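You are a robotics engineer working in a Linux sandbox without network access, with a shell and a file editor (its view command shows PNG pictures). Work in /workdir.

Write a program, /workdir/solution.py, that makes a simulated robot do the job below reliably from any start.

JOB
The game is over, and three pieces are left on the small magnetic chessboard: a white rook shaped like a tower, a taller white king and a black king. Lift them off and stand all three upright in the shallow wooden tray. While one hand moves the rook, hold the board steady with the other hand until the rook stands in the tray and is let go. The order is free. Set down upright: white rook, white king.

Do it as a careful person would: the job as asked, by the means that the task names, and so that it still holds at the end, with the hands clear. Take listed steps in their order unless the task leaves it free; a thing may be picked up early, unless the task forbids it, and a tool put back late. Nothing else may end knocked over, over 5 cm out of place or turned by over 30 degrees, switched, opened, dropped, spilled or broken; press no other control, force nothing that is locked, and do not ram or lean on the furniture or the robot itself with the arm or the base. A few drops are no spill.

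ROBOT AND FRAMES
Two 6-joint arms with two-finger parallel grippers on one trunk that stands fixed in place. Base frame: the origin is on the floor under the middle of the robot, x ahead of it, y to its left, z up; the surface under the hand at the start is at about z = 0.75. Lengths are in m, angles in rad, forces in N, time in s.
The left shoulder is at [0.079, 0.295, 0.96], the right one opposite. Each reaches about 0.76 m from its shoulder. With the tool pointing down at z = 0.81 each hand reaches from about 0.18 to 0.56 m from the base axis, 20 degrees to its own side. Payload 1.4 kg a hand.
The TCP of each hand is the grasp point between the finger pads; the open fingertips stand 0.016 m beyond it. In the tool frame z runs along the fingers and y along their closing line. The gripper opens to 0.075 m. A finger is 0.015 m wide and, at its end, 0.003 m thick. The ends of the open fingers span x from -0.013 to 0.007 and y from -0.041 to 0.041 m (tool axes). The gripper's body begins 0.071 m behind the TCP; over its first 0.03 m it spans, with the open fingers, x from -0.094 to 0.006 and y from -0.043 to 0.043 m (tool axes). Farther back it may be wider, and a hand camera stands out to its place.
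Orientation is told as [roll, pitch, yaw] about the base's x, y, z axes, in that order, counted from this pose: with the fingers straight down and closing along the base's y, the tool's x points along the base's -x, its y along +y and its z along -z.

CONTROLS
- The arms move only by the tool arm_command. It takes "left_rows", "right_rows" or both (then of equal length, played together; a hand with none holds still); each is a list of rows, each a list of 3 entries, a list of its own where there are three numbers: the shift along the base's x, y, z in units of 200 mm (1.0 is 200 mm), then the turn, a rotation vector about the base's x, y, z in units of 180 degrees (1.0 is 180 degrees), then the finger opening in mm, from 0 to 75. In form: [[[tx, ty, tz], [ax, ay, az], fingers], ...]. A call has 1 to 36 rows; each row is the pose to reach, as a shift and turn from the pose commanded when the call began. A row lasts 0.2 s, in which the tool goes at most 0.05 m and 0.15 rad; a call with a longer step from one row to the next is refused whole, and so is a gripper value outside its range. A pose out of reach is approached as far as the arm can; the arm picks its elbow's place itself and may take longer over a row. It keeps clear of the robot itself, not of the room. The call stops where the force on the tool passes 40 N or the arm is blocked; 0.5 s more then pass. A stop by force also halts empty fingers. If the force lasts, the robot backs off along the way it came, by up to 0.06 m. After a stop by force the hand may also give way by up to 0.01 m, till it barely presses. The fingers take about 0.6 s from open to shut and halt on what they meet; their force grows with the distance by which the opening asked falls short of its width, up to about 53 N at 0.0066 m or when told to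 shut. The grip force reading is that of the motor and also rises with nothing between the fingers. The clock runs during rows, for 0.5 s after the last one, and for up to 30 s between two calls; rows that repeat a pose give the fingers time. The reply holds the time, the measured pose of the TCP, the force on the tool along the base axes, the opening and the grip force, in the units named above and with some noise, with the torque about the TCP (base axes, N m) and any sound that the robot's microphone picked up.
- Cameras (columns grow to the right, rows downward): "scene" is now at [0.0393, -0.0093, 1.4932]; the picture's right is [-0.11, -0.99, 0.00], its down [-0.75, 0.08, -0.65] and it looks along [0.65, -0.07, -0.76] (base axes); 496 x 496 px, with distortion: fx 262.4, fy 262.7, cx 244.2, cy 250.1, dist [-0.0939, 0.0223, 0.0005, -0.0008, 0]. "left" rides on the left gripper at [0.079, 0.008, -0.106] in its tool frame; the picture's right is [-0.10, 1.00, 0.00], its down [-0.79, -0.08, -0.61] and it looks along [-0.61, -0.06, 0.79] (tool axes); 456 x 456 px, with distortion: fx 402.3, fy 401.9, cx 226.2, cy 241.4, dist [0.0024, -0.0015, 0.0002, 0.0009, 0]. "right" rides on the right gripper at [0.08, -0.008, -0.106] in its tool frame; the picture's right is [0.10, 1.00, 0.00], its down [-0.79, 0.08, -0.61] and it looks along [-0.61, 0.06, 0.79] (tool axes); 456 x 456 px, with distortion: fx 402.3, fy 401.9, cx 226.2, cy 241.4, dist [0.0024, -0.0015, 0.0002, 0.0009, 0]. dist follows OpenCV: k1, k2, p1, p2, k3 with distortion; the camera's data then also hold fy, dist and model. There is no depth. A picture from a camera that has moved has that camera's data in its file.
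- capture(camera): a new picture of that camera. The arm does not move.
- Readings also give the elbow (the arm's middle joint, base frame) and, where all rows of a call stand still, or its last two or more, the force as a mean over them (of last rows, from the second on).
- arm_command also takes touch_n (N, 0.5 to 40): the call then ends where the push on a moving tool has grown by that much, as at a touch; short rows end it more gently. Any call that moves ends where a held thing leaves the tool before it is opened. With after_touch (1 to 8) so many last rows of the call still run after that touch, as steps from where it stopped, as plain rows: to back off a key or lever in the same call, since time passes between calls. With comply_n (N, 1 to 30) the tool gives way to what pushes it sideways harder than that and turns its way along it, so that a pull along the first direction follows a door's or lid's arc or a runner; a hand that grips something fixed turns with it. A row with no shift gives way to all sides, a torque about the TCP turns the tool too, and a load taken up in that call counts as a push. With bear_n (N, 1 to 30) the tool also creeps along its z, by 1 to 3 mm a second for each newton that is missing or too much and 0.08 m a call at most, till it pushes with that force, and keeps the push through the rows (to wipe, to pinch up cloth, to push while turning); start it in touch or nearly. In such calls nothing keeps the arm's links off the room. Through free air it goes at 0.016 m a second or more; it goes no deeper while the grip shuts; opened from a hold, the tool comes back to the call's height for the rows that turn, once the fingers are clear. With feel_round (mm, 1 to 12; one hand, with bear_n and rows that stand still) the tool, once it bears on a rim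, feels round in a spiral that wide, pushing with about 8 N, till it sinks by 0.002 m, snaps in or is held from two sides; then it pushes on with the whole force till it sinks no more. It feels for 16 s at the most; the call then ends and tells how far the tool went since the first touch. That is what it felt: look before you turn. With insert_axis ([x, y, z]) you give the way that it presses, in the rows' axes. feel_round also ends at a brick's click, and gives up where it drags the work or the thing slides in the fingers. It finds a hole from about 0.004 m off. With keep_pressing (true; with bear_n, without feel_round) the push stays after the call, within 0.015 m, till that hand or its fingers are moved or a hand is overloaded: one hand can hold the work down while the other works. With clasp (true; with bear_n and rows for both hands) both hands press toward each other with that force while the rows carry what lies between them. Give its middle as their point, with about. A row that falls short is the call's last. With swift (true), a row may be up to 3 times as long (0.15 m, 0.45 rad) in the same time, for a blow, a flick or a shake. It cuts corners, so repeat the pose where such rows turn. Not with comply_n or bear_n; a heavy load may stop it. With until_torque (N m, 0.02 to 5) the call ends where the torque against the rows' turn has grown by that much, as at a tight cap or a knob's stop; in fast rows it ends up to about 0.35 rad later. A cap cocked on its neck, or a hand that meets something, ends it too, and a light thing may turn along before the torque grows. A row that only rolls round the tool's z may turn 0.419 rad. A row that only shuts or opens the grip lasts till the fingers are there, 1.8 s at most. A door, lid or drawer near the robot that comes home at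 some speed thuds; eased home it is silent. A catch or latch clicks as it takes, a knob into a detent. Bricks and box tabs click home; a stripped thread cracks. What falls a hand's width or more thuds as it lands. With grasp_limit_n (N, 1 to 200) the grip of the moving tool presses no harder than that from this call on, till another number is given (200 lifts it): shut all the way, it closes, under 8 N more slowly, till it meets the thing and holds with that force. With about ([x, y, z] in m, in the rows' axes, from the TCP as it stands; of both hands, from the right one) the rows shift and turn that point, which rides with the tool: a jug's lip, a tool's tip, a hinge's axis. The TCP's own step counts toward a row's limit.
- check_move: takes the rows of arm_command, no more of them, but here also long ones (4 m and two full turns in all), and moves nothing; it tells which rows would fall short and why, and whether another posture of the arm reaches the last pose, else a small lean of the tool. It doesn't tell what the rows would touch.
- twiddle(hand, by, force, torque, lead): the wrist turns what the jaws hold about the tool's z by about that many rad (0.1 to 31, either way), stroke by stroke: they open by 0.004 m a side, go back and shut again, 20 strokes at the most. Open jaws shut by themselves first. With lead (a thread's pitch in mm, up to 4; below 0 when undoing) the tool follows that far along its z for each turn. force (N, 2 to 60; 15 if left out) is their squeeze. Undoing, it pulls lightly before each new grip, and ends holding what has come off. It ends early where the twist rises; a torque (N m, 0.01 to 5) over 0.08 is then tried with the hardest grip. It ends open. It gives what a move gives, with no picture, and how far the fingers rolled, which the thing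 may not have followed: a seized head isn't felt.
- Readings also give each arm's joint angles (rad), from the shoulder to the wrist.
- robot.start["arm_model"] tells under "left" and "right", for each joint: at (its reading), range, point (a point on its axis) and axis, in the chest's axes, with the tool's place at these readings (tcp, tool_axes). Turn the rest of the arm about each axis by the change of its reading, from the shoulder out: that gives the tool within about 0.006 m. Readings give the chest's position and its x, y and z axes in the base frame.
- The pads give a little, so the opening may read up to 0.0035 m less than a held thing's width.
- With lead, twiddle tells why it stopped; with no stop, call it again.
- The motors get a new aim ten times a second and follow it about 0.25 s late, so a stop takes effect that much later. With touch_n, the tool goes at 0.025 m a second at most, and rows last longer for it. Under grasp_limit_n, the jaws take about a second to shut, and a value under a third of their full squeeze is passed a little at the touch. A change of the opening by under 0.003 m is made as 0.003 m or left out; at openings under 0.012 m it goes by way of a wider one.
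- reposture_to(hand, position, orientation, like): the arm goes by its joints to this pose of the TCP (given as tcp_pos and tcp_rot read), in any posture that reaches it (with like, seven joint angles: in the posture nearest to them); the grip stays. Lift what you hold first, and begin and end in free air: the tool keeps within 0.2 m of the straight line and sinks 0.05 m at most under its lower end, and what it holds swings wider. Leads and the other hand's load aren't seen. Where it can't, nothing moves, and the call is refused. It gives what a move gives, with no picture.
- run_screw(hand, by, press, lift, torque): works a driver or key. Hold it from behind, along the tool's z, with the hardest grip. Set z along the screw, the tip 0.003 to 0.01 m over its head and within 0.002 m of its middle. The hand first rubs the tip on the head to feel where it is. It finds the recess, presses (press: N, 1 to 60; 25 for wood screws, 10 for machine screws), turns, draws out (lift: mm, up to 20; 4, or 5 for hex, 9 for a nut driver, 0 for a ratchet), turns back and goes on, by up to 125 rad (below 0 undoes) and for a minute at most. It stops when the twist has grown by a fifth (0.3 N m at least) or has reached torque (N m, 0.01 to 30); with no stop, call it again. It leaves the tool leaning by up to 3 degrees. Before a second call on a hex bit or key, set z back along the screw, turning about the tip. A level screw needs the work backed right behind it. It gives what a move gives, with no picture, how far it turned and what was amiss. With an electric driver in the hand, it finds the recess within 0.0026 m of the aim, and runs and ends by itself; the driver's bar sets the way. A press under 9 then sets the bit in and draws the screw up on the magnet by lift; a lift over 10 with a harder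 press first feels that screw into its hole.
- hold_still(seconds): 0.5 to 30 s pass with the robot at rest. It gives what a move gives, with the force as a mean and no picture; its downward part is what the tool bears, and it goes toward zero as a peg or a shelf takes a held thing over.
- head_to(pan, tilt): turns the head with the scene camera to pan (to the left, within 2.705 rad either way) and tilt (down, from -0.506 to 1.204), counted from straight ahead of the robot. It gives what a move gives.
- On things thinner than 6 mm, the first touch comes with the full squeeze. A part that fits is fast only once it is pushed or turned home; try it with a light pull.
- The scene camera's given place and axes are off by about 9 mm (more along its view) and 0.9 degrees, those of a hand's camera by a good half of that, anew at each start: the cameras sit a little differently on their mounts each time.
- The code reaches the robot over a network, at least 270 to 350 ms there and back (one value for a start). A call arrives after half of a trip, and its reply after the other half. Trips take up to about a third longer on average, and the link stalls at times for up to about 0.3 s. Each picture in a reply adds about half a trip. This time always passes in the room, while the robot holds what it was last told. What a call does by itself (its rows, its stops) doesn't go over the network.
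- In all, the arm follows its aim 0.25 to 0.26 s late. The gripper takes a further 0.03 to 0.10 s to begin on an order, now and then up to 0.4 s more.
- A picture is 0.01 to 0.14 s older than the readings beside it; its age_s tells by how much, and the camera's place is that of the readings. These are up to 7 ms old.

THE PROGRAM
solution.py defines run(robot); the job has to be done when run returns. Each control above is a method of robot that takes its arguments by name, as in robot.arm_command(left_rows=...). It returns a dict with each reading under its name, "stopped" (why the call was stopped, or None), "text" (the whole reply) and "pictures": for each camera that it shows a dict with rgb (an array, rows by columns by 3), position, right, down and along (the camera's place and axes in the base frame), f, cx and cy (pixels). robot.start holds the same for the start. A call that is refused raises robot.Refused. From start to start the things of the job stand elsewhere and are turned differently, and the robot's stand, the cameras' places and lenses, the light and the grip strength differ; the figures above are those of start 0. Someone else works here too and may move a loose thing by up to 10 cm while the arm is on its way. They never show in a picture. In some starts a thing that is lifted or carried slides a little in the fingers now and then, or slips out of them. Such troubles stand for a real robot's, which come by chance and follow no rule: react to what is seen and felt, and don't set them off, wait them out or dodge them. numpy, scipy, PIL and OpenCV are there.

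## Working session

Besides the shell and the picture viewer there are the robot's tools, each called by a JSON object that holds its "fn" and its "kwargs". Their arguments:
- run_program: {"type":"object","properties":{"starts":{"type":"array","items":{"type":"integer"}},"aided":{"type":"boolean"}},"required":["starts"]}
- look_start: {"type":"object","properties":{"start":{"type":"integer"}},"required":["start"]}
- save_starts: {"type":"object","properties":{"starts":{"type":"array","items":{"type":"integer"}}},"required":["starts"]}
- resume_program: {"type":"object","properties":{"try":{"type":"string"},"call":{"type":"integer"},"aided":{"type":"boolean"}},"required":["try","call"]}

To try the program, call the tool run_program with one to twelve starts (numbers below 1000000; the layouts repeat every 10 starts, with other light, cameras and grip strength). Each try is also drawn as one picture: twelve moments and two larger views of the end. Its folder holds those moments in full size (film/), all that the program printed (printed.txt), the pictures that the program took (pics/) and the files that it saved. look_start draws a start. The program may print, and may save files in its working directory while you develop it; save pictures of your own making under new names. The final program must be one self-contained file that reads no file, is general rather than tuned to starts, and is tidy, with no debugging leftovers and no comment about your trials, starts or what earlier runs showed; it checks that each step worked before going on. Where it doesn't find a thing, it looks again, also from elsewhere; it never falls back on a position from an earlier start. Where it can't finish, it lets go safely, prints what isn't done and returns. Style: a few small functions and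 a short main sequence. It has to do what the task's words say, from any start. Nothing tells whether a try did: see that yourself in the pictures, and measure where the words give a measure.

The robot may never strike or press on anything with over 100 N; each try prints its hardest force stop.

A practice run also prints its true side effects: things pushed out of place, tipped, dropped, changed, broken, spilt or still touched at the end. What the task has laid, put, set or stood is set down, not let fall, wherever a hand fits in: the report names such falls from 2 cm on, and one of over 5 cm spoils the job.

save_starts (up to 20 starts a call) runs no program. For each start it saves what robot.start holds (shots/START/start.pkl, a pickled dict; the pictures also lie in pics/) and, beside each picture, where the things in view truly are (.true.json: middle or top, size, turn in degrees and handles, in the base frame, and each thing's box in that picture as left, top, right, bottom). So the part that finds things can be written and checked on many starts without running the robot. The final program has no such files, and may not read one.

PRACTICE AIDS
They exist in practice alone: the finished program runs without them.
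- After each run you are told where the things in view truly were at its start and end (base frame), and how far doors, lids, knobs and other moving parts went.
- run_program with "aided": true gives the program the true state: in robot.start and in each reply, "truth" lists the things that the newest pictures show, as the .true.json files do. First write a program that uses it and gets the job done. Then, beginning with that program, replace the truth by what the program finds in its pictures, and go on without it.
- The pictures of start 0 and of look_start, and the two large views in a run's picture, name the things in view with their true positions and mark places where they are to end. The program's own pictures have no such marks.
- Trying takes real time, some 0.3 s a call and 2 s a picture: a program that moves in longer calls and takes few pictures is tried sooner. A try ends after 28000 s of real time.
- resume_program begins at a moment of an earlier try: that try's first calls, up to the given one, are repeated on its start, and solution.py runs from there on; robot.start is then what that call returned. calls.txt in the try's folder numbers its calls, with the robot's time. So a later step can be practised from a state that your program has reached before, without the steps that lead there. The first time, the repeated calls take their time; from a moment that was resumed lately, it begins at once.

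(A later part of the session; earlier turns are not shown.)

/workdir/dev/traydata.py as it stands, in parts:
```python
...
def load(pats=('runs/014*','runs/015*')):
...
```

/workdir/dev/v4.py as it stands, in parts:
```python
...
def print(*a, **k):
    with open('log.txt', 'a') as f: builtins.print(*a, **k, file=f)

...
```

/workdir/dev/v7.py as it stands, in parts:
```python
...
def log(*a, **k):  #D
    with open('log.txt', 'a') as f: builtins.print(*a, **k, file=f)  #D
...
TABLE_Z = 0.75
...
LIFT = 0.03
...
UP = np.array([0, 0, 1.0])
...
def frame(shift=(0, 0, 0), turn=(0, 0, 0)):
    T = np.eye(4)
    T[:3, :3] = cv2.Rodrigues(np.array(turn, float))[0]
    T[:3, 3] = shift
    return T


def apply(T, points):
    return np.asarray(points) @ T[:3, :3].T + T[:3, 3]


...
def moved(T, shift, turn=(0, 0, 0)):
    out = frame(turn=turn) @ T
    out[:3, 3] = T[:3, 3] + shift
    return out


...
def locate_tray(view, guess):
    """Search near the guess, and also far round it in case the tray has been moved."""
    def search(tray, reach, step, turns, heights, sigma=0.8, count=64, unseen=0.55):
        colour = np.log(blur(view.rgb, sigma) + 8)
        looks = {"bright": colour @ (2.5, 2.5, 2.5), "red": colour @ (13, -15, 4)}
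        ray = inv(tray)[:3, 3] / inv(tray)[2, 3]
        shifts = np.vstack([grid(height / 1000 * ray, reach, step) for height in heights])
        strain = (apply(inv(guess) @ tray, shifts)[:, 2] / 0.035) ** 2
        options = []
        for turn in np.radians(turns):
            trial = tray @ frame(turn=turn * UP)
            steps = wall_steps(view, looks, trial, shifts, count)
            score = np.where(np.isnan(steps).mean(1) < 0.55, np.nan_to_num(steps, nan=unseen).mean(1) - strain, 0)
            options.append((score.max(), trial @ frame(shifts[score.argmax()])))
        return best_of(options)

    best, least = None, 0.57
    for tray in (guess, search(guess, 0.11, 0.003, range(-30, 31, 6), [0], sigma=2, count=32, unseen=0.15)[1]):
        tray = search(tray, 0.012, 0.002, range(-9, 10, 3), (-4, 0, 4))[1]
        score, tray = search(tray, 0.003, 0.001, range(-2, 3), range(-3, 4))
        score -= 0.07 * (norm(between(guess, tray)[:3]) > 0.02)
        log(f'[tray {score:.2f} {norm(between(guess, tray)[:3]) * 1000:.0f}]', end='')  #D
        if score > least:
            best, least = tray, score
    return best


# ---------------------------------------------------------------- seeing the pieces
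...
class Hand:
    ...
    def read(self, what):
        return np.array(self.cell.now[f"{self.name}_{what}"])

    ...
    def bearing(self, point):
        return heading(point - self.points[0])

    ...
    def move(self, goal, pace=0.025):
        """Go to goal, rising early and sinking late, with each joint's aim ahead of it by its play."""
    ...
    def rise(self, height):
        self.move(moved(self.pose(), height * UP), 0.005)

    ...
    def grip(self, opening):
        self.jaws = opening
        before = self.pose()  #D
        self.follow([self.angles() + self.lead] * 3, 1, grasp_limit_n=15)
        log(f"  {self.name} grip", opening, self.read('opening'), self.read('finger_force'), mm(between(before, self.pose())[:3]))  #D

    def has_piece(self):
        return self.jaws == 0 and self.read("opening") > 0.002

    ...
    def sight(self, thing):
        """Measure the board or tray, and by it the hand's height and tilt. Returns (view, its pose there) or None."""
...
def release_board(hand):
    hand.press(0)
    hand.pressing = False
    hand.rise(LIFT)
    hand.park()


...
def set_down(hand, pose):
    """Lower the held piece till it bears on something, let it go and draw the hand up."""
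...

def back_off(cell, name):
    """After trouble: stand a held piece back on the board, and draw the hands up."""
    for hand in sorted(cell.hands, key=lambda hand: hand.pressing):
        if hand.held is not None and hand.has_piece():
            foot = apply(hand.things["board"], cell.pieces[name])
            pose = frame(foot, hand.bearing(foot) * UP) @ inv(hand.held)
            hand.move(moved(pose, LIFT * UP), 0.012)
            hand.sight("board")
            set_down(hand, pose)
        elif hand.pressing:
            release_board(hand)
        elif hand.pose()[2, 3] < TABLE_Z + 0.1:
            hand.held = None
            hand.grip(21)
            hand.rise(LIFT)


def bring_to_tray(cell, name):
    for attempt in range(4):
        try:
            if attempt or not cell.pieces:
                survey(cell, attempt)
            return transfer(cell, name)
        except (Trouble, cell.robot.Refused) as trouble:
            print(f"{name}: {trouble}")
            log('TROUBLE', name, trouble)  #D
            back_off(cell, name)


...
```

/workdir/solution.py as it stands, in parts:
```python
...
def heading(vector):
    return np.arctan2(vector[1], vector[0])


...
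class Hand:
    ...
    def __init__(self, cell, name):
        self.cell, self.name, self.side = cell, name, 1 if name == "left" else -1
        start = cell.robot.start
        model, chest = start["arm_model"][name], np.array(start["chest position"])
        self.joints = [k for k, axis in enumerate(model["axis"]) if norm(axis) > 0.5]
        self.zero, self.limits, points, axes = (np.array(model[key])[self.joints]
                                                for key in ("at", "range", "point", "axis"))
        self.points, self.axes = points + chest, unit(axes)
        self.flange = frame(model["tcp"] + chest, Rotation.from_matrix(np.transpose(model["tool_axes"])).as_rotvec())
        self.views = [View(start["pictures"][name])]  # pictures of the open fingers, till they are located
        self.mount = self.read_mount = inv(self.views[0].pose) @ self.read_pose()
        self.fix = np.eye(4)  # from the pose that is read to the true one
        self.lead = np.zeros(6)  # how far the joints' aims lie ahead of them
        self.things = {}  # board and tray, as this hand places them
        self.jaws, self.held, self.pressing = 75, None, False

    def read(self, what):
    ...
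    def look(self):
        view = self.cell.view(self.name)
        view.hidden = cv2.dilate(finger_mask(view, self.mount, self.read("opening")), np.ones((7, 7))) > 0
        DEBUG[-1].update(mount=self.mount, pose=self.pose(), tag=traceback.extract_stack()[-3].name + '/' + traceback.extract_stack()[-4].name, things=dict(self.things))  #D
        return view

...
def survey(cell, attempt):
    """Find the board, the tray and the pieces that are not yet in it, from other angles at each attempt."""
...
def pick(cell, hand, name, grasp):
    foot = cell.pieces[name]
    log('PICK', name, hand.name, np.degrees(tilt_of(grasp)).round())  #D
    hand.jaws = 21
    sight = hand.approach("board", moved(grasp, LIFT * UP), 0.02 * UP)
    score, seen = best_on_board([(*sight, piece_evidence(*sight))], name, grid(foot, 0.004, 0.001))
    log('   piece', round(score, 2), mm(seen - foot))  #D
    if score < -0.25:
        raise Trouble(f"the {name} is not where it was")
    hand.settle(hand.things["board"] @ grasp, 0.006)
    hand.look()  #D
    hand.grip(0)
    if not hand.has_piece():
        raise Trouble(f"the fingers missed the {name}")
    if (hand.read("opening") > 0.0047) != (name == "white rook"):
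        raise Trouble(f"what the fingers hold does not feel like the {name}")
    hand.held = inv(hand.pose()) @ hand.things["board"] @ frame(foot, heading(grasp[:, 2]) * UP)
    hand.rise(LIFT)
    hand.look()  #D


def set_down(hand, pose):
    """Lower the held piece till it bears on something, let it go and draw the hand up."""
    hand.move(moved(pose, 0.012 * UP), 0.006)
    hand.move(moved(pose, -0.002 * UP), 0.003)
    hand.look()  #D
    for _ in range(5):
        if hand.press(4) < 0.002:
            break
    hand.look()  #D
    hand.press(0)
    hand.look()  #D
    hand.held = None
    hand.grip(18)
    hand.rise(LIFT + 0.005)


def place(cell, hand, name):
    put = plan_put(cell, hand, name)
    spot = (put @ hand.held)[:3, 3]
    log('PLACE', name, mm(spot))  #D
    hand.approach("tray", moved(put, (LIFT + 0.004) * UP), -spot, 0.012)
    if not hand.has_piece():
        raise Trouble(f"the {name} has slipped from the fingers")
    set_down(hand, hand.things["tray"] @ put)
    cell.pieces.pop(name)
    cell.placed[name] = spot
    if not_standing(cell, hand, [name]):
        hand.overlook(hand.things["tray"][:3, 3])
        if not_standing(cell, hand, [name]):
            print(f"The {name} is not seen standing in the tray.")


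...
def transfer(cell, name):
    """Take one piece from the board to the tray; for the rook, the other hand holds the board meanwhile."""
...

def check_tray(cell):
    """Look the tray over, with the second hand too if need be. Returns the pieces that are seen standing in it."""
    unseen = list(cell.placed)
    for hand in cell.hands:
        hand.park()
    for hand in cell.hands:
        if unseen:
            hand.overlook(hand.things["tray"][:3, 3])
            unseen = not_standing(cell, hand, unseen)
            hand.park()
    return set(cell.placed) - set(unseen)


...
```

```bash
cd /workdir; cat dev/t50.py; cat dev/summ.py; cat dev/t48.py; cat dev/mkdrag.py; ls; ls runs 2>/dev/null | tail -30
```

```text
import re,glob,numpy as np,sys
rows=[]
for f in sorted(sum((glob.glob(f'runs/{p}*/log.txt') for p in sys.argv[1:]),[])):
    T=open(f).read(); low=-2 if int(f[5:8])>=23 else 0
    for m in re.finditer(r'PICK (\w+ \w+) (\w+) ([\d.]+)((?:(?!PICK).)*?)PLACE(.*?)press 4',T,re.S):
        name,hand,tilt,pk,body=m[1],m[2],float(m[3]),m[4],m[5]
        dz=[float(x) for x in re.findall(r'tray dz (-?[\d.]+)',body)]
        z=re.findall(r'TRUTH '+name+r' \[([^\]]*)\]',body)
        if not z or not dz: continue
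        z=float(z[-1].split()[2])-(763 if 'rook' in name else 765.8)
        miss=float(re.findall(r'miss \[([^\]]*)\]',body)[-1].split()[2])
        after=z+miss-low
        rows.append((after+sum(dz),after+sum(dz[1:]),after,len(dz),tilt,hand=='left',int(f.split('start')[1].split('/')[0])%10,dz[0],sum(dz[1:])))
        if abs(after)>3.5 or abs(after+sum(dz))>4.5: print(f[5:17],name,hand,tilt,dz,'before %.1f after %.1f z %.1f'%(after+sum(dz),after,z))
R=np.array(rows); print(len(R)); print(np.percentile(R[:,:3],[0,5,25,50,75,95,100],axis=0).round(1), R[:,:3].std(0))
for w in (0,.3,.5,.7,1): print(w,(R[:,0]*(1-w)+R[:,2]*w).std().round(2),(R[:,0]*(1-w)+R[:,2]*w).max().round(2))
import re,glob,sys,numpy as np
for f in sorted(glob.glob(f'runs/{sys.argv[1]}*/log.txt')):
    T=open(f).read(); t={}
    for m in re.finditer(r'TRUTH (white rook|white king|black king|folding chessboard|wooden piece tray) \[([^\]]*)\]',T): t.setdefault(m[1],[]).append(np.array(m[2].split(),float))
    tilt=[int(max(x[-1] for x in t.get(n,[[0]]))) for n in ('white rook','black king','white king')]
    mv=[int(np.linalg.norm(t[n][-1][:2]-t[n][0][:2])) if n in t else -1 for n in ('folding chessboard','wooden piece tray')]
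    miss=max(np.linalg.norm(np.array(m.split(),float)) for m in re.findall(r'miss \[([^\]]*)\]',T))
    tr=[max(map(float,re.findall(r'tray ([\d.]+)',m))) for m in re.findall(r'(?:\[tray [^\]]*\])+',T)]
    pc=re.findall(r'pieces (.*)',T); sc=re.findall(r"\((-?[\d.]+), \[",pc[0]) if pc else ''
    print(f[5:].split('/')[0][4:].ljust(9),'tilt',tilt,'moved',mv,'miss %.0f'%miss,'tray %.2f'%min(tr,default=0),'pc',*sc,'hov',*re.findall(r'piece (-?[\d.]+)',T),'st',*re.findall(r'stands \w+ \w+ ([\d.]+)',T),'nosight',T.count('no sight'),'npress',T.count('press 4'),*re.findall(r'TROUBLE (.*)',T))
import re,glob,numpy as np,sys
rows=[]
for f in sorted(sum((glob.glob(f'runs/{p}*/log.txt') for p in sys.argv[1:]),[])):
    T=open(f).read()
    tr=re.findall(r'TRUTH wooden piece tray \[([^\]]*)\]',T)
    for m in re.finditer(r'PLACE (\w+ \w+) \[([^\]]*)\](.*?)grip 18(.*?)stands',T,re.S):
        name,spot,body=m[1],np.array(m[2].split(),float),m[3]
        pr=np.array([x.split() for x in re.findall(r'press 4 moved \[([^\]]*)\]',body)],float).sum(0)
        err=[np.nan]*2; z=np.nan
        if tr:
            t=np.array(tr[-1].split(),float); a=np.radians(t[3])
            p=np.array(re.findall(r'TRUTH '+name+r' \[([^\]]*)\]',T)[-1].split(),float)
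            d=p[:2]-t[:2]; loc=np.array([d@[np.cos(a),np.sin(a)],d@[-np.sin(a),np.cos(a)]])
            err=[abs(loc[0])-abs(spot[0]),loc[1]]
        rows.append([*pr,np.hypot(*pr[:2]),*err])
        if np.hypot(*pr[:2])>5 or np.hypot(*err)>8: print(f[5:18],name,spot[0],pr.round(1),np.round(err))
R=np.array(rows); print(len(R)); print(np.nanpercentile(R,[0,5,25,50,75,95,100],axis=0).round(1))
import pickle,sys
T=eval(sys.argv[1])
keys={round(pickle.load(open(f'shots/{s}/start.pkl','rb'))['left_tcp_pos'][0],4):v for s,v in T.items()}
assert len(keys)==len(T)
open('solution.py','w').write(open(sys.argv[2]).read()+'''

_run, _Cell = run, Cell
TARGETS = %r
def run(robot):
    global Cell
    cell = _Cell(robot); survey(cell, 0)
    dx, dy = TARGETS[round(robot.start['left_tcp_pos'][0], 4)]
    hand = cell.hands[1]; hand.jaws = 0
    goal = hand.things['board'][:3, 3] + (dx - 0.034, dy, 0); goal[2] = 0.759
    for _ in range(2):
        hand.overlook(hand.things['tray'][:3, 3]); hand.sight('tray')
        c = hand.things['tray'][:3, 3] + 0.005 * UP
        if norm((goal - c)[:2]) < 0.015: break
        u = unit((goal - c) * (1, 1, 0)); loc = abs(hand.things['tray'][:3, :3].T @ u)
        end = goal + u * (min(0.051 / max(loc[0], 1e-3), 0.0285 / max(loc[1], 1e-3)) - 0.003)
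        tilt = next(t for t in np.arange(0.5, 1.0, 0.03) if all(hand.reaches(tool_pose(p + 0.03 * UP, hand.bearing(p), t), 0.6) for p in (c, end)))
        P = lambda p: tool_pose(p, hand.bearing(p), tilt)
        hand.move(P(c + 0.04 * UP)); hand.settle(P(c), 0.006)
        for k in np.linspace(0, 1, 4)[1:]: hand.move(P(c + k * (end - c)), 0.008)
        hand.move(P(end - 0.012 * u), 0.006); hand.rise(0.05)
        hand.things['tray'][:2, 3] = goal[:2]
    hand.park(); hand.grip(75)
    open('log.txt', 'w').close(); TRUE.clear(); DEBUG.clear()
    def Cell(robot):
        new = _Cell(robot); new.now = cell.now
        for a, b in zip(new.hands, cell.hands): a.lead = b.lead
        return new
    _run(robot)
''' % keys)
dev
pics
runs
shots
solution.py
start0
020_start50
020_start51
020_start52
020_start53
020_start54
020_start55
020_start56
020_start57
020_start58
020_start59
020_start60
022_start100
022_start104
022_start105
022_start106
022_start109
022_start116
022_start119
022_start127
022_start130
023_start101
023_start107
024_start101
024_start102
024_start103
024_start104
024_start107
024_start108
024_start111
024_start113
```

```bash
cd /workdir; grep -nE "PICK|PLACE|sight|TRUTH|stands|press|tray" runs/024_start108/log.txt | cut -c1-200 | tail -60; ls runs/024_start108; ls runs | cut -d_ -f1 | uniq -c
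```

```text
39:   TRUTH white king [544.  76. 773. -90.   0.]
42:PLACE white rook [-28.  -0.  -0.]
44:   TRUTH white rook [285.  52. 796. -77.   0.]
45:[tray 0.82 6][tray 0.82 6]   sight right tray dz 0.0 [0. 0.] moved [-5.4  1.7] 1.0 crept 1.2
47:   TRUTH white rook [289. 113. 795. -77.   1.]
48:[tray 0.74 4][tray 0.74 4]   sight right tray dz -1.0 [0. 0.] moved [-3.4  2.1] 1.0 crept 1.2
50:   TRUTH white rook [283. 112. 798. -75.   1.]
51:[tray 0.70 0][tray 0.70 1]   sight right tray dz 0.0 [0. 0.] moved [-0.9 -0.5] -1.0 crept 1.1
54:   TRUTH white rook [285. 117. 764. -76.   1.]
55:  press 4 moved [-0.8 -0.7 -1.3] [0.15, -0.19, 4.21]
56:  press 0 moved [0.7 0.2 1.1] [0.0, -0.71, -0.44]
59:[tray 0.71 1][tray 0.71 1]   sight right tray dz 0.0 [0. 0.] moved [0.4 1.4] 0.0 crept 1.6
60:   stands white rook 0.86 [-28.    3.6  -0. ]
61:[fit 0.87]   sight left board dz -0.0 [-0. -0.] moved [ 0.7 -0.6] -0.2 crept 0.4
63:  press 0 moved [ 1.2 -1.   2.8] [0.51, 0.34, -0.24]
68:PICK black king right 30.0
70:[fit 0.85]   sight right board dz 1.2 [0.1 0. ] moved [ 2.4 -1.5] -0.3 crept 0.7
72:[fit 0.84]   sight right board dz -1.1 [-0.1  0. ] moved [0.2 1.6] -0.0 crept 0.7
77:   TRUTH black king [545.  45. 795. -91.   0.]
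82:PLACE black king [-0. -0.  0.]
84:   TRUTH black king [269.  66. 801. -83.   2.]
85:[tray 0.81 1][tray 0.81 1]   sight right tray dz -1.0 [ 0. -0.] moved [-0.1 -0.6] -2.0 crept 0.8
87:   TRUTH black king [294.  93. 801. -84.   2.]
88:[tray 0.70 1][tray 0.70 1]   sight right tray dz -1.0 [0. 0.] moved [ 0.1 -0.3] 0.0 crept 1.2
91:   TRUTH black king [295.  91. 767. -84.   2.]
92:  press 4 moved [-1.5 -1.2 -1.7] None
93:  press 0 moved [0.8 0.6 1.2] [-0.07, 1.15, -1.19]
96:   TRUTH black king [295.  90. 766. -84.   0.]
97:[tray 0.74 1][tray 0.74 1]   sight right tray dz 0.0 [0. 0.] moved [0.9 0.5] 0.0 crept 1.9
98:   stands black king 0.99 [ 0.6 -2.4  0. ]
102:PICK white king left 30.0
104:[fit 0.90]   sight left board dz -3.2 [-0.5 -0.2] moved [ 2.2 -0.4] 0.4 crept 0.5
106:[fit 0.87]   sight left board dz -0.7 [0.  0.1] moved [0.8 0.7] 0.1 crept 0.7
111:   TRUTH white king [543.  76. 800. -91.   0.]
114:PLACE white king [28. -0. -0.]
116:   TRUTH white king [ 267.  120.  801. -110.    0.]
117:[tray 0.72 5][tray 0.72 5]   sight left tray dz -1.0 [0. 0.] moved [-4.6  1.5] -0.0 crept 0.6
119:   TRUTH white king [ 308.   70.  798. -110.    0.]
120:[tray 0.71 8][tray 0.68 2]   sight left tray dz -5.0 [0. 0.] moved [-5.6  1.1] 0.0 crept 0.9
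122:   TRUTH white king [ 302.   70.  807. -110.    0.]
123:[tray 0.73 6][tray 0.73 7]   sight left tray dz -3.0 [0. 0.] moved [-4.1  3. ] 1.0 crept 0.7
126:   TRUTH white king [ 298.   73.  773. -109.    0.]
127:  press 4 moved [-5.2  5.7 -4.5] [-0.95, 0.48, 2.5]
128:  press 4 moved [-1.3  0.8 -1. ] [-0.39, 0.88, 2.51]
129:   TRUTH black king [295.  91. 766. -84.   2.]
130:   TRUTH white king [ 292.   80.  768. -109.    2.]
131:  press 0 moved [ 0.3 -0.4  0.4] [-1.16, 1.5, -0.13]
132:   TRUTH black king [294.  92. 766. -84.   0.]
135:   TRUTH black king [300.  98. 766. -85.   0.]
136:   TRUTH white king [ 293.   82.  766. -114.    0.]
137:[tray 0.69 6][tray 0.74 5]   sight left tray dz -2.0 [0. 0.] moved [-3.2  2.7] 1.0 crept 0.7
138:   stands white king 0.34 [17.2 -0.6 -0. ]
140:[tray 0.74 13][tray 0.73 13]   sight left tray dz 7.0 [0. 0.] moved [ 9.1 -5.9] -1.0 crept 0.7
141:   stands white king 0.33 [16.6 -2.4 -0. ]
144:[tray 0.77 3][tray 0.77 2]   sight left tray dz 2.0 [0. 0.] moved [ 1.6 -1.6] -0.0 crept 1.1
145:   stands white rook 0.88 [-26.8   5.4  -0. ]
146:   stands black king 0.84 [-4.2  8.4  0. ]
147:   stands white king 0.28 [16.  -2.4 -0. ]
150:[tray 0.84 4][tray 0.84 4]   sight right tray dz 2.0 [0. 0.] moved [ 0.5 -3.1] 1.0 crept 0.9
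151:   stands white king 0.02 [17.8 -9.  -0. ]
calls.txt
debug.pkl
film
film.png
log.txt
moves.pkl
pics
printed.txt
solution.py
      1 002
      1 003
      2 004
      1 005
      1 006
      2 007
      1 008
      1 009
      3 010
      1 011
     10 012
      1 013
      2 014
     12 015
     12 017
     12 020
      9 022
      2 023
      8 024
```

```bash
cd /workdir; cat > dev/t51.py <<'E'
import re,glob,numpy as np,sys
rows=[]
for f in sorted(sum((glob.glob(f'runs/{p}*/log.txt') for p in sys.argv[1:]),[])):
    T=open(f).read(); low=-2 if int(f[5:8])>=23 else 0
    for m in re.finditer(r'PICK (\w+ \w+) (\w+) ([\d.]+)((?:(?!PICK).)*?)PLACE(.*?)press 4',T,re.S):
        name,hand,tilt,pk,body=m[1],m[2],float(m[3]),m[4],m[5]
        dz=[float(x) for x in re.findall(r'tray dz (-?[\d.]+)',body)]
        z=re.findall(r'TRUTH '+name+r' \[([^\]]*)\]',body)
        if not z or not dz: continue
        z=float(z[-1].split()[2])-(763 if 'rook' in name else 765.8)
        miss=float(re.findall(r'miss \[([^\]]*)\]',body)[-1].split()[2])
        after=z+miss-low
        rows.append((after+sum(dz),np.cumsum(dz)))
for gains in ([0]*9,[1]*9,[.5]*9,[.33]*9,[.25]*9,[.2]*9,[.5]+[0]*8,[.7]+[0]*8,[1]+[0]*8,[.5]+[.15]*8):
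    E=[]
    for e0,m in rows:
        est=0
        for g,x in zip(gains,m): est+=g*(x-est)
        E.append(e0-est)
    print(gains[:3],np.std(E).round(2),np.percentile(E,[0,2,10,50,90,98,100]).round(1))
E
python3 dev/t51.py 012 014 015 017 022 023 024
```

```text
[0, 0, 0] 1.9 [-7.7 -3.7 -1.9  0.9  2.4  3.6  4. ]
[1, 1, 1] 1.73 [-3.6 -3.  -1.   0.9  2.5  4.4  9.4]
[0.5, 0.5, 0.5] 1.51 [-3.7 -3.3 -1.   0.8  2.3  3.5  6.5]
[0.33, 0.33, 0.33] 1.49 [-4.6 -3.3 -1.1  0.8  2.2  3.4  4.8]
[0.25, 0.25, 0.25] 1.53 [-5.1 -3.3 -1.2  0.9  2.2  3.4  3.9]
[0.2, 0.2, 0.2] 1.57 [-5.5 -3.4 -1.2  0.9  2.2  3.3  4. ]
[0.5, 0, 0] 1.56 [-5.7 -3.2 -1.5  0.7  2.   3.2  4.5]
[0.7, 0, 0] 1.53 [-4.9 -3.2 -1.3  0.6  2.1  3.3  4.7]
[1, 0, 0] 1.61 [-3.7 -3.3 -1.4  0.3  2.2  3.5  5.1]
[0.5, 0.15, 0.15] 1.49 [-5.  -3.1 -1.2  0.7  2.1  3.1  4.3]
```

```bash
cd /workdir; cp dev/v7.py dev/v8.py; python3 - <<'E'
p='dev/v8.py'; s=open(p).read()
old='''        if score > least:
            best, least = tray, score
    return best
'''
new='''        if score > least:
            best, least = tray, score
            best[:3, 3] *= (1 + 2 * inv(guess)[2, 3] / inv(tray)[2, 3]) / 3  # the wall tells distance only roughly
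    return best
'''
assert old in s; s=s.replace(old,new)
old=s[s.index('def back_off(cell, name):'):s.index('def bring_to_tray')]
new='''def let_go(cell, hand, name):
    """Stand a held piece back on the board, or release the board, and draw the hand up."""
    if hand.held is not None and hand.has_piece():
        foot = apply(hand.things["board"], cell.pieces[name])
        pose = frame(foot, hand.bearing(foot) * UP) @ inv(hand.held)
        hand.move(moved(pose, LIFT * UP), 0.012)
        hand.sight("board")
        set_down(hand, hand.things["board"] @ inv(board) @ pose)
    elif hand.pressing:
        release_board(hand)
    elif hand.pose()[2, 3] < TABLE_Z + 0.1:
        hand.held = None
        hand.grip(21)
        hand.rise(LIFT)


def back_off(cell, name):
    """After trouble, free both hands: the one on the board last."""
    for hand in sorted(cell.hands, key=lambda hand: hand.pressing):
        for _ in range(3):
            try:
                let_go(cell, hand, name)
                break
            except (Trouble, cell.robot.Refused) as trouble:
                print(f"Letting go with the {hand.name} hand: {trouble}")


'''
s=s.replace(old,new)
open(p,'w').write(s)
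E
grep -n "def let_go" -A16 dev/v8.py; cat dev/inject.py
```

```text
920:def let_go(cell, hand, name):
921-    """Stand a held piece back on the board, or release the board, and draw the hand up."""
922-    if hand.held is not None and hand.has_piece():
923-        foot = apply(hand.things["board"], cell.pieces[name])
924-        pose = frame(foot, hand.bearing(foot) * UP) @ inv(hand.held)
925-        hand.move(moved(pose, LIFT * UP), 0.012)
926-        hand.sight("board")
927-        set_down(hand, hand.things["board"] @ inv(board) @ pose)
928-    elif hand.pressing:
929-        release_board(hand)
930-    elif hand.pose()[2, 3] < TABLE_Z + 0.1:
931-        hand.held = None
932-        hand.grip(21)
933-        hand.rise(LIFT)
934-
935-
936-def back_off(cell, name):

# ---- injected disturbances (development only)
_pick, _place, _hold = pick, place, hold_board
_state = {}
def _rng(cell):
    if 'rng' not in _state:
        _state['rng'] = np.random.default_rng(int(abs(cell.robot.start['left_tcp_pos'][0]) * 1e4)); _state['kind'] = KINDS[int(_state['rng'].integers(len(KINDS)))]
    return _state['rng']
def _shift(cell, thing, kind, lo, hi, dist):
    r = _rng(cell)
    if _state['kind'] != kind or _state.get('done'): return
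    _state['done'] = True
    d = dist * toward(np.radians(r.uniform(lo, hi))); a = r.uniform(-0.3, 0.3)
    log('INJECT', kind, mm(d), np.degrees(a).round()); print('INJECT', kind, mm(d), np.degrees(a).round())
    for holder in [cell] + cell.hands:
        holder.things[thing] = moved(holder.things[thing], d, a * UP)
def place(cell, hand, name):
    _shift(cell, 'tray', 'tray ' + name, 80, 200, 0.1)
    return _place(cell, hand, name)
def hold_board(cell, hand):
    _shift(cell, 'board', 'hold', 150, 240, 0.08)
    return _hold(cell, hand)
def pick(cell, hand, name, grasp):
    _shift(cell, 'board', 'board ' + name, 120, 240, 0.07)
    if _state['kind'] == 'piece ' + name and not _state.get('done'):
        _state['done'] = True
        d = 0.031 * unit(np.array([-1., 0.3, 0])); log('INJECT piece', name); print('INJECT piece', name)
        cell.pieces[name] = cell.pieces[name] + d; grasp = moved(grasp, d)
    return _pick(cell, hand, name, grasp)
KINDS = ['tray white rook', 'tray white king', 'hold', 'board black king', 'board white king', 'piece white king', 'piece black king']
```

```bash
cd /workdir; python3 - <<'E'
p='dev/v8.py'; s=open(p).read()
def rep(old,new):
    global s
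    assert s.count(old)==1,(old,s.count(old)); s=s.replace(old,new)
old=s[s.index('def let_go(cell, hand, name):'):s.index('def check_tray')]
new='''def draw_back(hand):
    """Release the board, or stand a held piece back where it was taken, and draw the hand up."""
    if hand.pressing:
        release_board(hand)
    elif hand.held is not None and hand.has_piece():
        if hand.pose()[2, 3] < TABLE_Z + 0.045:
            hand.rise(LIFT)
        hand.move(hand.things["board"] @ moved(hand.taken, LIFT * UP), 0.012)
        hand.sight("board")
        set_down(hand, hand.things["board"] @ hand.taken)
        let_go(hand)
    elif hand.pose()[2, 3] < TABLE_Z + 0.1:
        let_go(hand)


def back_off(cell):
    """After trouble, free both hands, the one on the board last."""
    for hand in sorted(cell.hands, key=lambda hand: hand.pressing):
        for _ in range(3):
            try:
                draw_back(hand)
                break
            except (Trouble, cell.robot.Refused) as trouble:
                print(f"Drawing back the {hand.name} hand: {trouble}")


def bring_to_tray(cell, name):
    for attempt in range(4):
        try:
            if attempt or not cell.pieces:
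                survey(cell, attempt)
            transfer(cell, name)
        except (Trouble, cell.robot.Refused) as trouble:
            print(f"{name}: {trouble}")
            log('TROUBLE', name, trouble)  #D
            back_off(cell)
        if name in cell.placed:
            return


'''
rep(old,new)
rep('''    """Lower the held piece till it bears on something, let it go and draw the hand up."""''','''    """Lower the held piece till it bears on something."""''')
rep('''    hand.look()  #D
    hand.held = None
    hand.grip(18)
''','''    hand.look()  #D


def let_go(hand):
    hand.held = None
    hand.grip(18)
''')
rep('''    cell.placed[name] = spot
    if not_standing''','''    cell.placed[name] = spot
    let_go(hand)
    if not_standing''')
rep('''    hand.held = inv(hand.pose()) @ hand.things["board"] @ frame(foot, heading(grasp[:, 2]) * UP)
''','''    hand.taken = inv(hand.things["board"]) @ hand.pose()
    hand.held = inv(hand.taken) @ frame(foot, heading(grasp[:, 2]) * UP)
''')
rep('''        self.jaws, self.held, self.pressing = 75, None, False
''','''        self.held = None  # the held piece's foot in the tool's frame
        self.taken = None  # the tool's pose in the board's frame as it took that piece
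        self.jaws, self.pressing = 75, False
''')
open(p,'w').write(s)
E
python3 -m pyflakes dev/v8.py 2>/dev/null; python3 -c "import ast;ast.parse(open('/workdir/dev/v8.py').read())"; python3 dev/mkdrag.py "{108:(-.23,-.01),113:(-.14,-.137),102:(-.16,.13)}" dev/v8.py; grep -h "^TARGETS" runs/024_start108/solution.py
```

```text
TARGETS = {0.3605: (-0.14, -0.137), 0.296: (-0.14, -0.01), 0.3034: (-0.11, -0.11), 0.3696: (-0.11, -0.27), 0.3141: (-0.15, 0.0), 0.3586: (-0.22, -0.3), 0.3142: (-0.095, -0.2), 0.3884: (-0.23, -0.01)}
```

```bash
cd /workdir; python3 dev/mkdrag.py "{108:(-.23,-.01),113:(-.15,0),102:(-.14,-.01),118:(-.2,-.03),128:(-.22,0.02),105:(-.15,-.12)}" dev/v8.py; python3 - <<'E'
import json,glob
for s in (108,113,102,118,128,105):
    f=glob.glob(f'/workdir/shots/{s}/**/*scene*.true.json',recursive=True)[0]
    T=json.load(open(f)); T=T if isinstance(T,list) else T.get('things',T)
    print(s,[(t['name'],[round(x,3) for x in t['centre'][:2]]) for t in T if 'centre' in t and ('board' in t['name'] or 'tray' in t['name'])])
E
```

```text
108 [('folding chessboard', [0.516, 0.1]), ('wooden piece tray', [0.343, -0.052]), ('far chessboard half', [0.585, 0.1])]
113 [('folding chessboard', [0.666, 0.05]), ('wooden piece tray', [0.513, 0.01]), ('far chessboard half', [0.735, 0.05])]
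102 [('folding chessboard', [0.616, 0.05]), ('wooden piece tray', [0.49, 0.021]), ('far chessboard half', [0.685, 0.05])]
118 [('folding chessboard', [0.516, 0.1]), ('wooden piece tray', [0.343, -0.052]), ('far chessboard half', [0.585, 0.1])]
128 [('folding chessboard', [0.516, 0.1]), ('wooden piece tray', [0.343, -0.052]), ('far chessboard half', [0.585, 0.1])]
105 [('folding chessboard', [0.516, 0.05]), ('wooden piece tray', [0.337, -0.188]), ('far chessboard half', [0.585, 0.05])]
```

{"fn": "run_program", "kwargs": {"starts": [108,113,102,118,128,105], "aided": true}}

```text
start 108: the program ran to its end; ended at 310 s after 136 calls; force stops 0; side effects: piece tray was pushed out of place; picture: runs/025_start108/film.png
truly, at the start (base frame, m): white rook middle [0.496, 0.046, 0.77], turned -98.0 degrees; folding chessboard middle [0.516, 0.1, 0.755], turned -90.0 degrees; piece tray top [0.343, -0.052, 0.754], turned -71.0 degrees; black king middle [0.542, 0.046, 0.773], turned -90.0 degrees; wooden piece tray middle [0.343, -0.052, 0.757], turned -71.0 degrees; far chessboard half middle [0.585, 0.1, 0.758], turned to -0.0 degrees (shut 180.0, open 0.0); clock start and pause key middle [0.415, -0.302, 0.767], slid to -0.0 (shut 0.0, open 0.002); clock lever middle [0.458, -0.32, 0.8], turned to 3.5 degrees (shut -4.0, open 4.0); clock plus one minute key middle [0.415, -0.326, 0.767], slid to -0.0 (shut 0.0, open 0.002); chess clock middle [0.445, -0.32, 0.773], turned -90.0 degrees; carton lid middle [0.599, 0.424, 0.833], turned to -0.0 degrees (shut 0.0, open 150.0); white serial lead middle [0.537, -0.178, 0.755]; white carton middle [0.599, 0.43, 0.791], turned -90.0 degrees; thin wire offcut middle [0.64, 0.014, 0.75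]; beige serial lead middle [0.608, -0.134, 0.754]; grey serial plug middle [0.606, -0.098, 0.766], turned -47.0 degrees
truly, at the end (base frame, m): white rook middle [0.286, 0.12, 0.763], turned -77.0 degrees; folding chessboard middle [0.519, 0.099, 0.755], turned -90.0 degrees; piece tray top [0.296, 0.093, 0.754], turned -64.0 degrees; black king middle [0.295, 0.094, 0.766], turned -46.0 degrees; white king middle [0.31, 0.07, 0.766], turned -110.0 degrees; clock lever middle [0.458, -0.32, 0.8], turned to 3.5 degrees (shut -4.0, open 4.0); clock start and pause key middle [0.415, -0.302, 0.767], slid to -0.0 (shut 0.0, open 0.002); clock plus one minute key middle [0.415, -0.326, 0.767], slid to -0.0 (shut 0.0, open 0.002); clock reset key middle [0.415, -0.35, 0.767], slid to -0.0 (shut 0.0, open 0.002); chess clock middle [0.445, -0.32, 0.773], turned -90.0 degrees; wooden piece tray middle [0.296, 0.093, 0.757], turned -64.0 degrees; white jack plug middle [0.515, -0.264, 0.754], turned 9.0 degrees; white serial lead middle [0.537, -0.178, 0.755]; carton lid middle [0.599, 0.424, 0.833], turned to -0.0 degrees (shut 0.0, open 150.0); tester ping key middle [0.597, -0.284, 0.777], slid to -0.0 (shut 0.0, open 0.002); kitchen scale tare button middle [0.419, -0.575, 0.769], slid to -0.0 (shut 0.0, open 0.002)
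truly, parts that move: far chessboard half turns from 180 (shut) to 0 (open) degrees: -0 at the start, -0 to -0 on the way, -0 at the end; clock start and pause key slides from 0 (shut) to 2 (open) mm: -0 at the start, -0 to -0 on the way, -0 at the end; clock lever turns from -4 (shut) to 4 (open) degrees: 3.5 at the start, 3.5 to 3.5 on the way, 3.5 at the end; clock plus one minute key slides from 0 (shut) to 2 (open) mm: -0 at the start, -0 to -0 on the way, -0 at the end; carton lid turns from 0 (shut) to 150 (open) degrees: -0 at the start, -0 to -0 on the way, -0 at the end; clock reset key slides from 0 (shut) to 2 (open) mm: -0 at the start, -0 to -0 on the way, -0 at the end; tester ping key slides from 0 (shut) to 2 (open) mm: -0 at the start, -0 to -0 on the way, -0 at the end; tester clear key slides from 0 (shut) to 2 (open) mm: -0 at the start, -0 to -0 on the way, -0 at the end
All three pieces stand in the tray.

start 113: the program ran to its end; ended at 319 s after 133 calls; force stops 0; side effects: none; picture: runs/025_start113/film.png
truly, at the start (base frame, m): white rook middle [0.646, -0.004, 0.77], turned -98.0 degrees; folding chessboard middle [0.666, 0.05, 0.755], turned -90.0 degrees; piece tray top [0.513, 0.01, 0.754], turned -131.0 degrees; black king middle [0.692, -0.004, 0.773], turned -90.0 degrees; white king middle [0.692, 0.027, 0.773], turned -90.0 degrees; wooden piece tray middle [0.513, 0.01, 0.757], turned -131.0 degrees; clock start and pause key middle [0.565, -0.352, 0.767], slid to -0.0 (shut 0.0, open 0.002); far chessboard half middle [0.735, 0.05, 0.758], turned to -0.0 degrees (shut 180.0, open 0.0); chess clock middle [0.595, -0.37, 0.773], turned -90.0 degrees
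truly, at the end (base frame, m): white rook middle [0.534, 0.071, 0.763], turned -86.0 degrees; folding chessboard middle [0.673, 0.046, 0.755], turned -91.0 degrees; piece tray top [0.514, 0.043, 0.754], turned -127.0 degrees; black king middle [0.513, 0.045, 0.766], turned -80.0 degrees; white king middle [0.498, 0.021, 0.766], turned -96.0 degrees; clock reset key middle [0.565, -0.4, 0.767], slid to -0.0 (shut 0.0, open 0.002); clock lever middle [0.608, -0.37, 0.8], turned to 3.5 degrees (shut -4.0, open 4.0); chess clock middle [0.595, -0.37, 0.773], turned -90.0 degrees; wooden piece tray middle [0.514, 0.043, 0.757], turned -127.0 degrees; white jack plug middle [0.665, -0.314, 0.754], turned 9.0 degrees; white serial lead middle [0.687, -0.228, 0.755]
truly, parts that move: clock start and pause key slides from 0 (shut) to 2 (open) mm: -0 at the start, -0 to -0 on the way, -0 at the end; far chessboard half turns from 180 (shut) to 0 (open) degrees: -0 at the start, -0 to -0 on the way, -0 at the end; clock lever turns from -4 (shut) to 4 (open) degrees: 3.5 at the start, 3.5 to 3.5 on the way, 3.5 at the end; clock plus one minute key slides from 0 (shut) to 2 (open) mm: -0 at the start, -0 to -0 on the way, -0 at the end; carton lid turns from 0 (shut) to 150 (open) degrees: -0 at the start, -0 to -0 on the way, -0 at the end; clock reset key slides from 0 (shut) to 2 (open) mm: -0 at the start, -0 to -0 on the way, -0 at the end
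All three pieces stand in the tray.

start 102: the program ran to its end; ended at 295 s after 131 calls; force stops 0; side effects: none; picture: runs/025_start102/film.png
truly, at the start (base frame, m): white rook middle [0.596, -0.004, 0.77], turned -98.0 degrees; folding chessboard middle [0.616, 0.05, 0.755], turned -90.0 degrees; piece tray top [0.49, 0.021, 0.754], turned -36.0 degrees; black king middle [0.642, -0.004, 0.773], turned -90.0 degrees; white king middle [0.642, 0.027, 0.773], turned -90.0 degrees; wooden piece tray middle [0.49, 0.021, 0.757], turned -36.0 degrees; clock start and pause key middle [0.515, -0.352, 0.767], slid to -0.0 (shut 0.0, open 0.002); clock lever middle [0.558, -0.37, 0.8], turned to 3.5 degrees (shut -4.0, open 4.0); chess clock middle [0.545, -0.37, 0.773], turned -90.0 degrees; white serial lead middle [0.637, -0.228, 0.755]; beige serial lead middle [0.708, -0.184, 0.754]; grey serial plug middle [0.706, -0.148, 0.766], turned -47.0 degrees; far chessboard half middle [0.685, 0.05, 0.758], turned to -0.0 degrees (shut 180.0, open 0.0); yellow gender changer middle [0.737, -0.12, 0.766], turned -47.0 degrees; serial link tester middle [0.712, -0.349, 0.763], turned -90.0 degrees; thin wire offcut middle [0.74, -0.036, 0.75]
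truly, at the end (base frame, m): white rook middle [0.496, 0.027, 0.763], turned -90.0 degrees; folding chessboard middle [0.618, 0.049, 0.755], turned -91.0 degrees; piece tray top [0.474, 0.042, 0.754], turned -36.0 degrees; black king middle [0.474, 0.045, 0.766], turned -76.0 degrees; white king middle [0.447, 0.061, 0.766], turned -98.0 degrees; clock reset key middle [0.515, -0.4, 0.767], slid to -0.0 (shut 0.0, open 0.002); clock lever middle [0.558, -0.37, 0.8], turned to 3.5 degrees (shut -4.0, open 4.0); chess clock middle [0.545, -0.37, 0.773], turned -90.0 degrees; white jack plug middle [0.615, -0.314, 0.754], turned 9.0 degrees; wooden piece tray middle [0.474, 0.042, 0.757], turned -36.0 degrees; white serial lead middle [0.637, -0.228, 0.755]; carton lid middle [0.699, 0.374, 0.833], turned to -0.0 degrees (shut 0.0, open 150.0); mug middle [0.56, 0.61, 0.797], turned 110.0 degrees
truly, parts that move: clock start and pause key slides from 0 (shut) to 2 (open) mm: -0 at the start, -0 to -0 on the way, -0 at the end; clock lever turns from -4 (shut) to 4 (open) degrees: 3.5 at the start, 3.5 to 3.5 on the way, 3.5 at the end; far chessboard half turns from 180 (shut) to 0 (open) degrees: -0 at the start, -0 to -0 on the way, -0 at the end; carton lid turns from 0 (shut) to 150 (open) degrees: -0 at the start, -0 to -0 on the way, -0 at the end; clock plus one minute key slides from 0 (shut) to 2 (open) mm: -0 at the start, -0 to -0 on the way, -0 at the end; clock reset key slides from 0 (shut) to 2 (open) mm: -0 at the start, -0 to -0 on the way, -0 at the end; tester ping key slides from 0 (shut) to 2 (open) mm: -0 at the start, -0 to -0 on the way, -0 at the end; tester clear key slides from 0 (shut) to 2 (open) mm: -0 at the start, -0 to -0 on the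 way, -0 at the end
All three pieces stand in the tray.

start 118: the program ran to its end; ended at 302 s after 134 calls; force stops 0; side effects: piece tray was pushed out of place; picture: runs/025_start118/film.png
truly, at the start (base frame, m): white rook middle [0.496, 0.046, 0.77], turned -98.0 degrees; folding chessboard middle [0.516, 0.1, 0.755], turned -90.0 degrees; piece tray top [0.343, -0.052, 0.754], turned -71.0 degrees; black king middle [0.542, 0.046, 0.773], turned -90.0 degrees; white king middle [0.542, 0.077, 0.773], turned -90.0 degrees; wooden piece tray middle [0.343, -0.052, 0.757], turned -71.0 degrees; clock start and pause key middle [0.415, -0.302, 0.767], slid to -0.0 (shut 0.0, open 0.002); clock lever middle [0.458, -0.32, 0.8], turned to 3.5 degrees (shut -4.0, open 4.0); white serial lead middle [0.537, -0.178, 0.755]; chess clock middle [0.445, -0.32, 0.773], turned -90.0 degrees; far chessboard half middle [0.585, 0.1, 0.758], turned to -0.0 degrees (shut 180.0, open 0.0); beige serial lead middle [0.608, -0.134, 0.754]; grey serial plug middle [0.606, -0.098, 0.766], turned -47.0 degrees; yellow gender changer middle [0.637, -0.07, 0.766], turned -47.0 degrees; serial link tester middle [0.612, -0.299, 0.763], turned -90.0 degrees; thin wire offcut middle [0.64, 0.014, 0.75]
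truly, at the end (base frame, m): white rook middle [0.313, 0.101, 0.763], turned -78.0 degrees; folding chessboard middle [0.518, 0.097, 0.755], turned -90.0 degrees; piece tray top [0.325, 0.071, 0.754], turned -65.0 degrees; black king middle [0.326, 0.073, 0.766], turned -69.0 degrees; white king middle [0.339, 0.045, 0.766], turned -109.0 degrees; clock lever middle [0.458, -0.32, 0.8], turned to 3.5 degrees (shut -4.0, open 4.0); clock start and pause key middle [0.415, -0.302, 0.767], slid to -0.0 (shut 0.0, open 0.002); clock plus one minute key middle [0.415, -0.326, 0.767], slid to -0.0 (shut 0.0, open 0.002); clock reset key middle [0.415, -0.35, 0.767], slid to -0.0 (shut 0.0, open 0.002); chess clock middle [0.445, -0.32, 0.773], turned -90.0 degrees; white jack plug middle [0.515, -0.264, 0.754], turned 9.0 degrees; wooden piece tray middle [0.325, 0.071, 0.757], turned -65.0 degrees; white serial lead middle [0.537, -0.178, 0.755]; carton lid middle [0.599, 0.424, 0.833], turned to -0.0 degrees (shut 0.0, open 150.0); tester ping key middle [0.597, -0.284, 0.777], slid to -0.0 (shut 0.0, open 0.002); kitchen scale tare button middle [0.419, -0.575, 0.769], slid to -0.0 (shut 0.0, open 0.002)
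truly, parts that move: clock start and pause key slides from 0 (shut) to 2 (open) mm: -0 at the start, -0 to -0 on the way, -0 at the end; clock lever turns from -4 (shut) to 4 (open) degrees: 3.5 at the start, 3.5 to 3.5 on the way, 3.5 at the end; far chessboard half turns from 180 (shut) to 0 (open) degrees: -0 at the start, -0 to -0 on the way, -0 at the end; carton lid turns from 0 (shut) to 150 (open) degrees: -0 at the start, -0 to -0 on the way, -0 at the end; clock plus one minute key slides from 0 (shut) to 2 (open) mm: -0 at the start, -0 to -0 on the way, -0 at the end; clock reset key slides from 0 (shut) to 2 (open) mm: -0 at the start, -0 to -0 on the way, -0 at the end; tester ping key slides from 0 (shut) to 2 (open) mm: -0 at the start, -0 to -0 on the way, -0 at the end; tester clear key slides from 0 (shut) to 2 (open) mm: -0 at the start, -0 to -0 on the way, -0 at the end
All three pieces stand in the tray.

start 128: the program ran to its end; ended at 327 s after 155 calls; force stops 0; side effects: white king tipped; black king tipped; piece tray was pushed out of place; picture: runs/025_start128/film.png
truly, at the start (base frame, m): white rook middle [0.496, 0.046, 0.77], turned -98.0 degrees; folding chessboard middle [0.516, 0.1, 0.755], turned -90.0 degrees; piece tray top [0.343, -0.052, 0.754], turned -71.0 degrees; wooden piece tray middle [0.343, -0.052, 0.757], turned -71.0 degrees; clock start and pause key middle [0.415, -0.302, 0.767], slid to -0.0 (shut 0.0, open 0.002); clock lever middle [0.458, -0.32, 0.8], turned to 3.5 degrees (shut -4.0, open 4.0); far chessboard half middle [0.585, 0.1, 0.758], turned to -0.0 degrees (shut 180.0, open 0.0); clock plus one minute key middle [0.415, -0.326, 0.767], slid to -0.0 (shut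 0.0, open 0.002); chess clock middle [0.445, -0.32, 0.773], turned -90.0 degrees; carton lid middle [0.599, 0.424, 0.833], turned to -0.0 degrees (shut 0.0, open 150.0); white serial lead middle [0.537, -0.178, 0.755]; clock reset key middle [0.415, -0.35, 0.767], slid to -0.0 (shut 0.0, open 0.002); white carton middle [0.599, 0.43, 0.791], turned -90.0 degrees; beige serial lead middle [0.608, -0.134, 0.754]; grey serial plug middle [0.606, -0.098, 0.766], turned -47.0 degrees; thin wire offcut middle [0.64, 0.014, 0.75]
truly, at the end (base frame, m): white rook middle [0.318, 0.098, 0.763], turned -85.0 degrees; folding chessboard middle [0.518, 0.098, 0.755], turned -90.0 degrees; piece tray top [0.306, 0.121, 0.754], turned -64.0 degrees; black king middle [0.286, 0.023, 0.754], turned 32.0 degrees; white king middle [0.254, 0.175, 0.754], turned -39.0 degrees; clock lever middle [0.458, -0.32, 0.8], turned to 3.5 degrees (shut -4.0, open 4.0); clock start and pause key middle [0.415, -0.302, 0.767], slid to -0.0 (shut 0.0, open 0.002); clock plus one minute key middle [0.415, -0.326, 0.767], slid to -0.0 (shut 0.0, open 0.002); clock reset key middle [0.415, -0.35, 0.767], slid to -0.0 (shut 0.0, open 0.002); chess clock middle [0.445, -0.32, 0.773], turned -90.0 degrees; wooden piece tray middle [0.306, 0.121, 0.757], turned -64.0 degrees; white jack plug middle [0.515, -0.264, 0.754], turned 9.0 degrees; white serial lead middle [0.537, -0.178, 0.755]; carton lid middle [0.599, 0.424, 0.833], turned to -0.0 degrees (shut 0.0, open 150.0); tester ping key middle [0.597, -0.284, 0.777], slid to -0.0 (shut 0.0, open 0.002); kitchen scale middle [0.505, -0.52, 0.759], turned -90.0 degrees
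truly, parts that move: clock start and pause key slides from 0 (shut) to 2 (open) mm: -0 at the start, -0 to -0 on the way, -0 at the end; clock lever turns from -4 (shut) to 4 (open) degrees: 3.5 at the start, 3.5 to 3.5 on the way, 3.5 at the end; far chessboard half turns from 180 (shut) to 0 (open) degrees: -0 at the start, -0 to -0 on the way, -0 at the end; clock plus one minute key slides from 0 (shut) to 2 (open) mm: -0 at the start, -0 to -0 on the way, -0 at the end; carton lid turns from 0 (shut) to 150 (open) degrees: -0 at the start, -0 to -0 on the way, -0 at the end; clock reset key slides from 0 (shut) to 2 (open) mm: -0 at the start, -0 to -0 on the way, -0 at the end; tester ping key slides from 0 (shut) to 2 (open) mm: -0 at the start, -0 to -0 on the way, -0 at the end; tester clear key slides from 0 (shut) to 2 (open) mm: -0 at the start, -0 to -0 on the way, -0 at the end
The black king is not seen standing in the tray.
The white king is not seen standing in the tray.
Not seen standing in the tray: black king, white king

start 105: the program ran to its end; ended at 311 s after 135 calls; force stops 0; side effects: piece tray was pushed out of place; picture: runs/025_start105/film.png
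truly, at the start (base frame, m): folding chessboard middle [0.516, 0.05, 0.755], turned -90.0 degrees; piece tray top [0.337, -0.188, 0.754], turned -70.0 degrees; black king middle [0.542, -0.004, 0.773], turned -90.0 degrees; white king middle [0.542, 0.027, 0.773], turned -90.0 degrees; wooden piece tray middle [0.337, -0.188, 0.757], turned -70.0 degrees; far chessboard half middle [0.585, 0.05, 0.758], turned to -0.0 degrees (shut 180.0, open 0.0); clock start and pause key middle [0.415, -0.352, 0.767], slid to -0.0 (shut 0.0, open 0.002); clock lever middle [0.458, -0.37, 0.8], turned to 3.5 degrees (shut -4.0, open 4.0); clock plus one minute key middle [0.415, -0.376, 0.767], slid to -0.0 (shut 0.0, open 0.002); white serial lead middle [0.537, -0.228, 0.755]; chess clock middle [0.445, -0.37, 0.773], turned -90.0 degrees; thin wire offcut middle [0.64, -0.036, 0.75]; carton lid middle [0.599, 0.374, 0.833], turned to -0.0 degrees (shut 0.0, open 150.0); grey serial plug middle [0.606, -0.148, 0.766], turned -47.0 degrees; beige serial lead middle [0.608, -0.184, 0.754]; round power plug middle [0.679, -0.054, 0.814], turned -90.0 degrees
truly, at the end (base frame, m): white rook middle [0.368, -0.05, 0.763], turned -88.0 degrees; folding chessboard middle [0.519, 0.047, 0.755], turned -90.0 degrees; piece tray top [0.375, -0.077, 0.754], turned -71.0 degrees; black king middle [0.378, -0.075, 0.766], turned -83.0 degrees; white king middle [0.385, -0.104, 0.766], turned -88.0 degrees; clock start and pause key middle [0.415, -0.352, 0.767], slid to -0.0 (shut 0.0, open 0.002); clock lever middle [0.458, -0.37, 0.8], turned to 3.5 degrees (shut -4.0, open 4.0); clock plus one minute key middle [0.415, -0.376, 0.767], slid to -0.0 (shut 0.0, open 0.002);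 clock reset key middle [0.415, -0.4, 0.767], slid to -0.0 (shut 0.0, open 0.002); chess clock middle [0.445, -0.37, 0.773], turned -90.0 degrees; white jack plug middle [0.515, -0.314, 0.754], turned 9.0 degrees; wooden piece tray middle [0.375, -0.077, 0.757], turned -71.0 degrees; white serial lead middle [0.537, -0.228, 0.755]; carton lid middle [0.599, 0.374, 0.833], turned to -0.0 degrees (shut 0.0, open 150.0); white carton middle [0.599, 0.38, 0.791], turned -90.0 degrees; serial link tester middle [0.612, -0.349, 0.763], turned -90.0 degrees
truly, parts that move: far chessboard half turns from 180 (shut) to 0 (open) degrees: -0 at the start, -0 to -0 on the way, -0 at the end; clock start and pause key slides from 0 (shut) to 2 (open) mm: -0 at the start, -0 to -0 on the way, -0 at the end; clock lever turns from -4 (shut) to 4 (open) degrees: 3.5 at the start, 3.5 to 3.5 on the way, 3.5 at the end; clock plus one minute key slides from 0 (shut) to 2 (open) mm: -0 at the start, -0 to -0 on the way, -0 at the end; carton lid turns from 0 (shut) to 150 (open) degrees: -0 at the start, -0 to -0 on the way, -0 at the end; kitchen scale tare button slides from 0 (shut) to 2 (open) mm: -0 at the start, -0 to -0 on the way, -0 at the end; tester ping key slides from 0 (shut) to 2 (open) mm: -0 at the start, -0 to -0 on the way, -0 at the end; tester clear key slides from 0 (shut) to 2 (open) mm: -0 at the start, -0 to -0 on the way, -0 at the end
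All three pieces stand in the tray.
```

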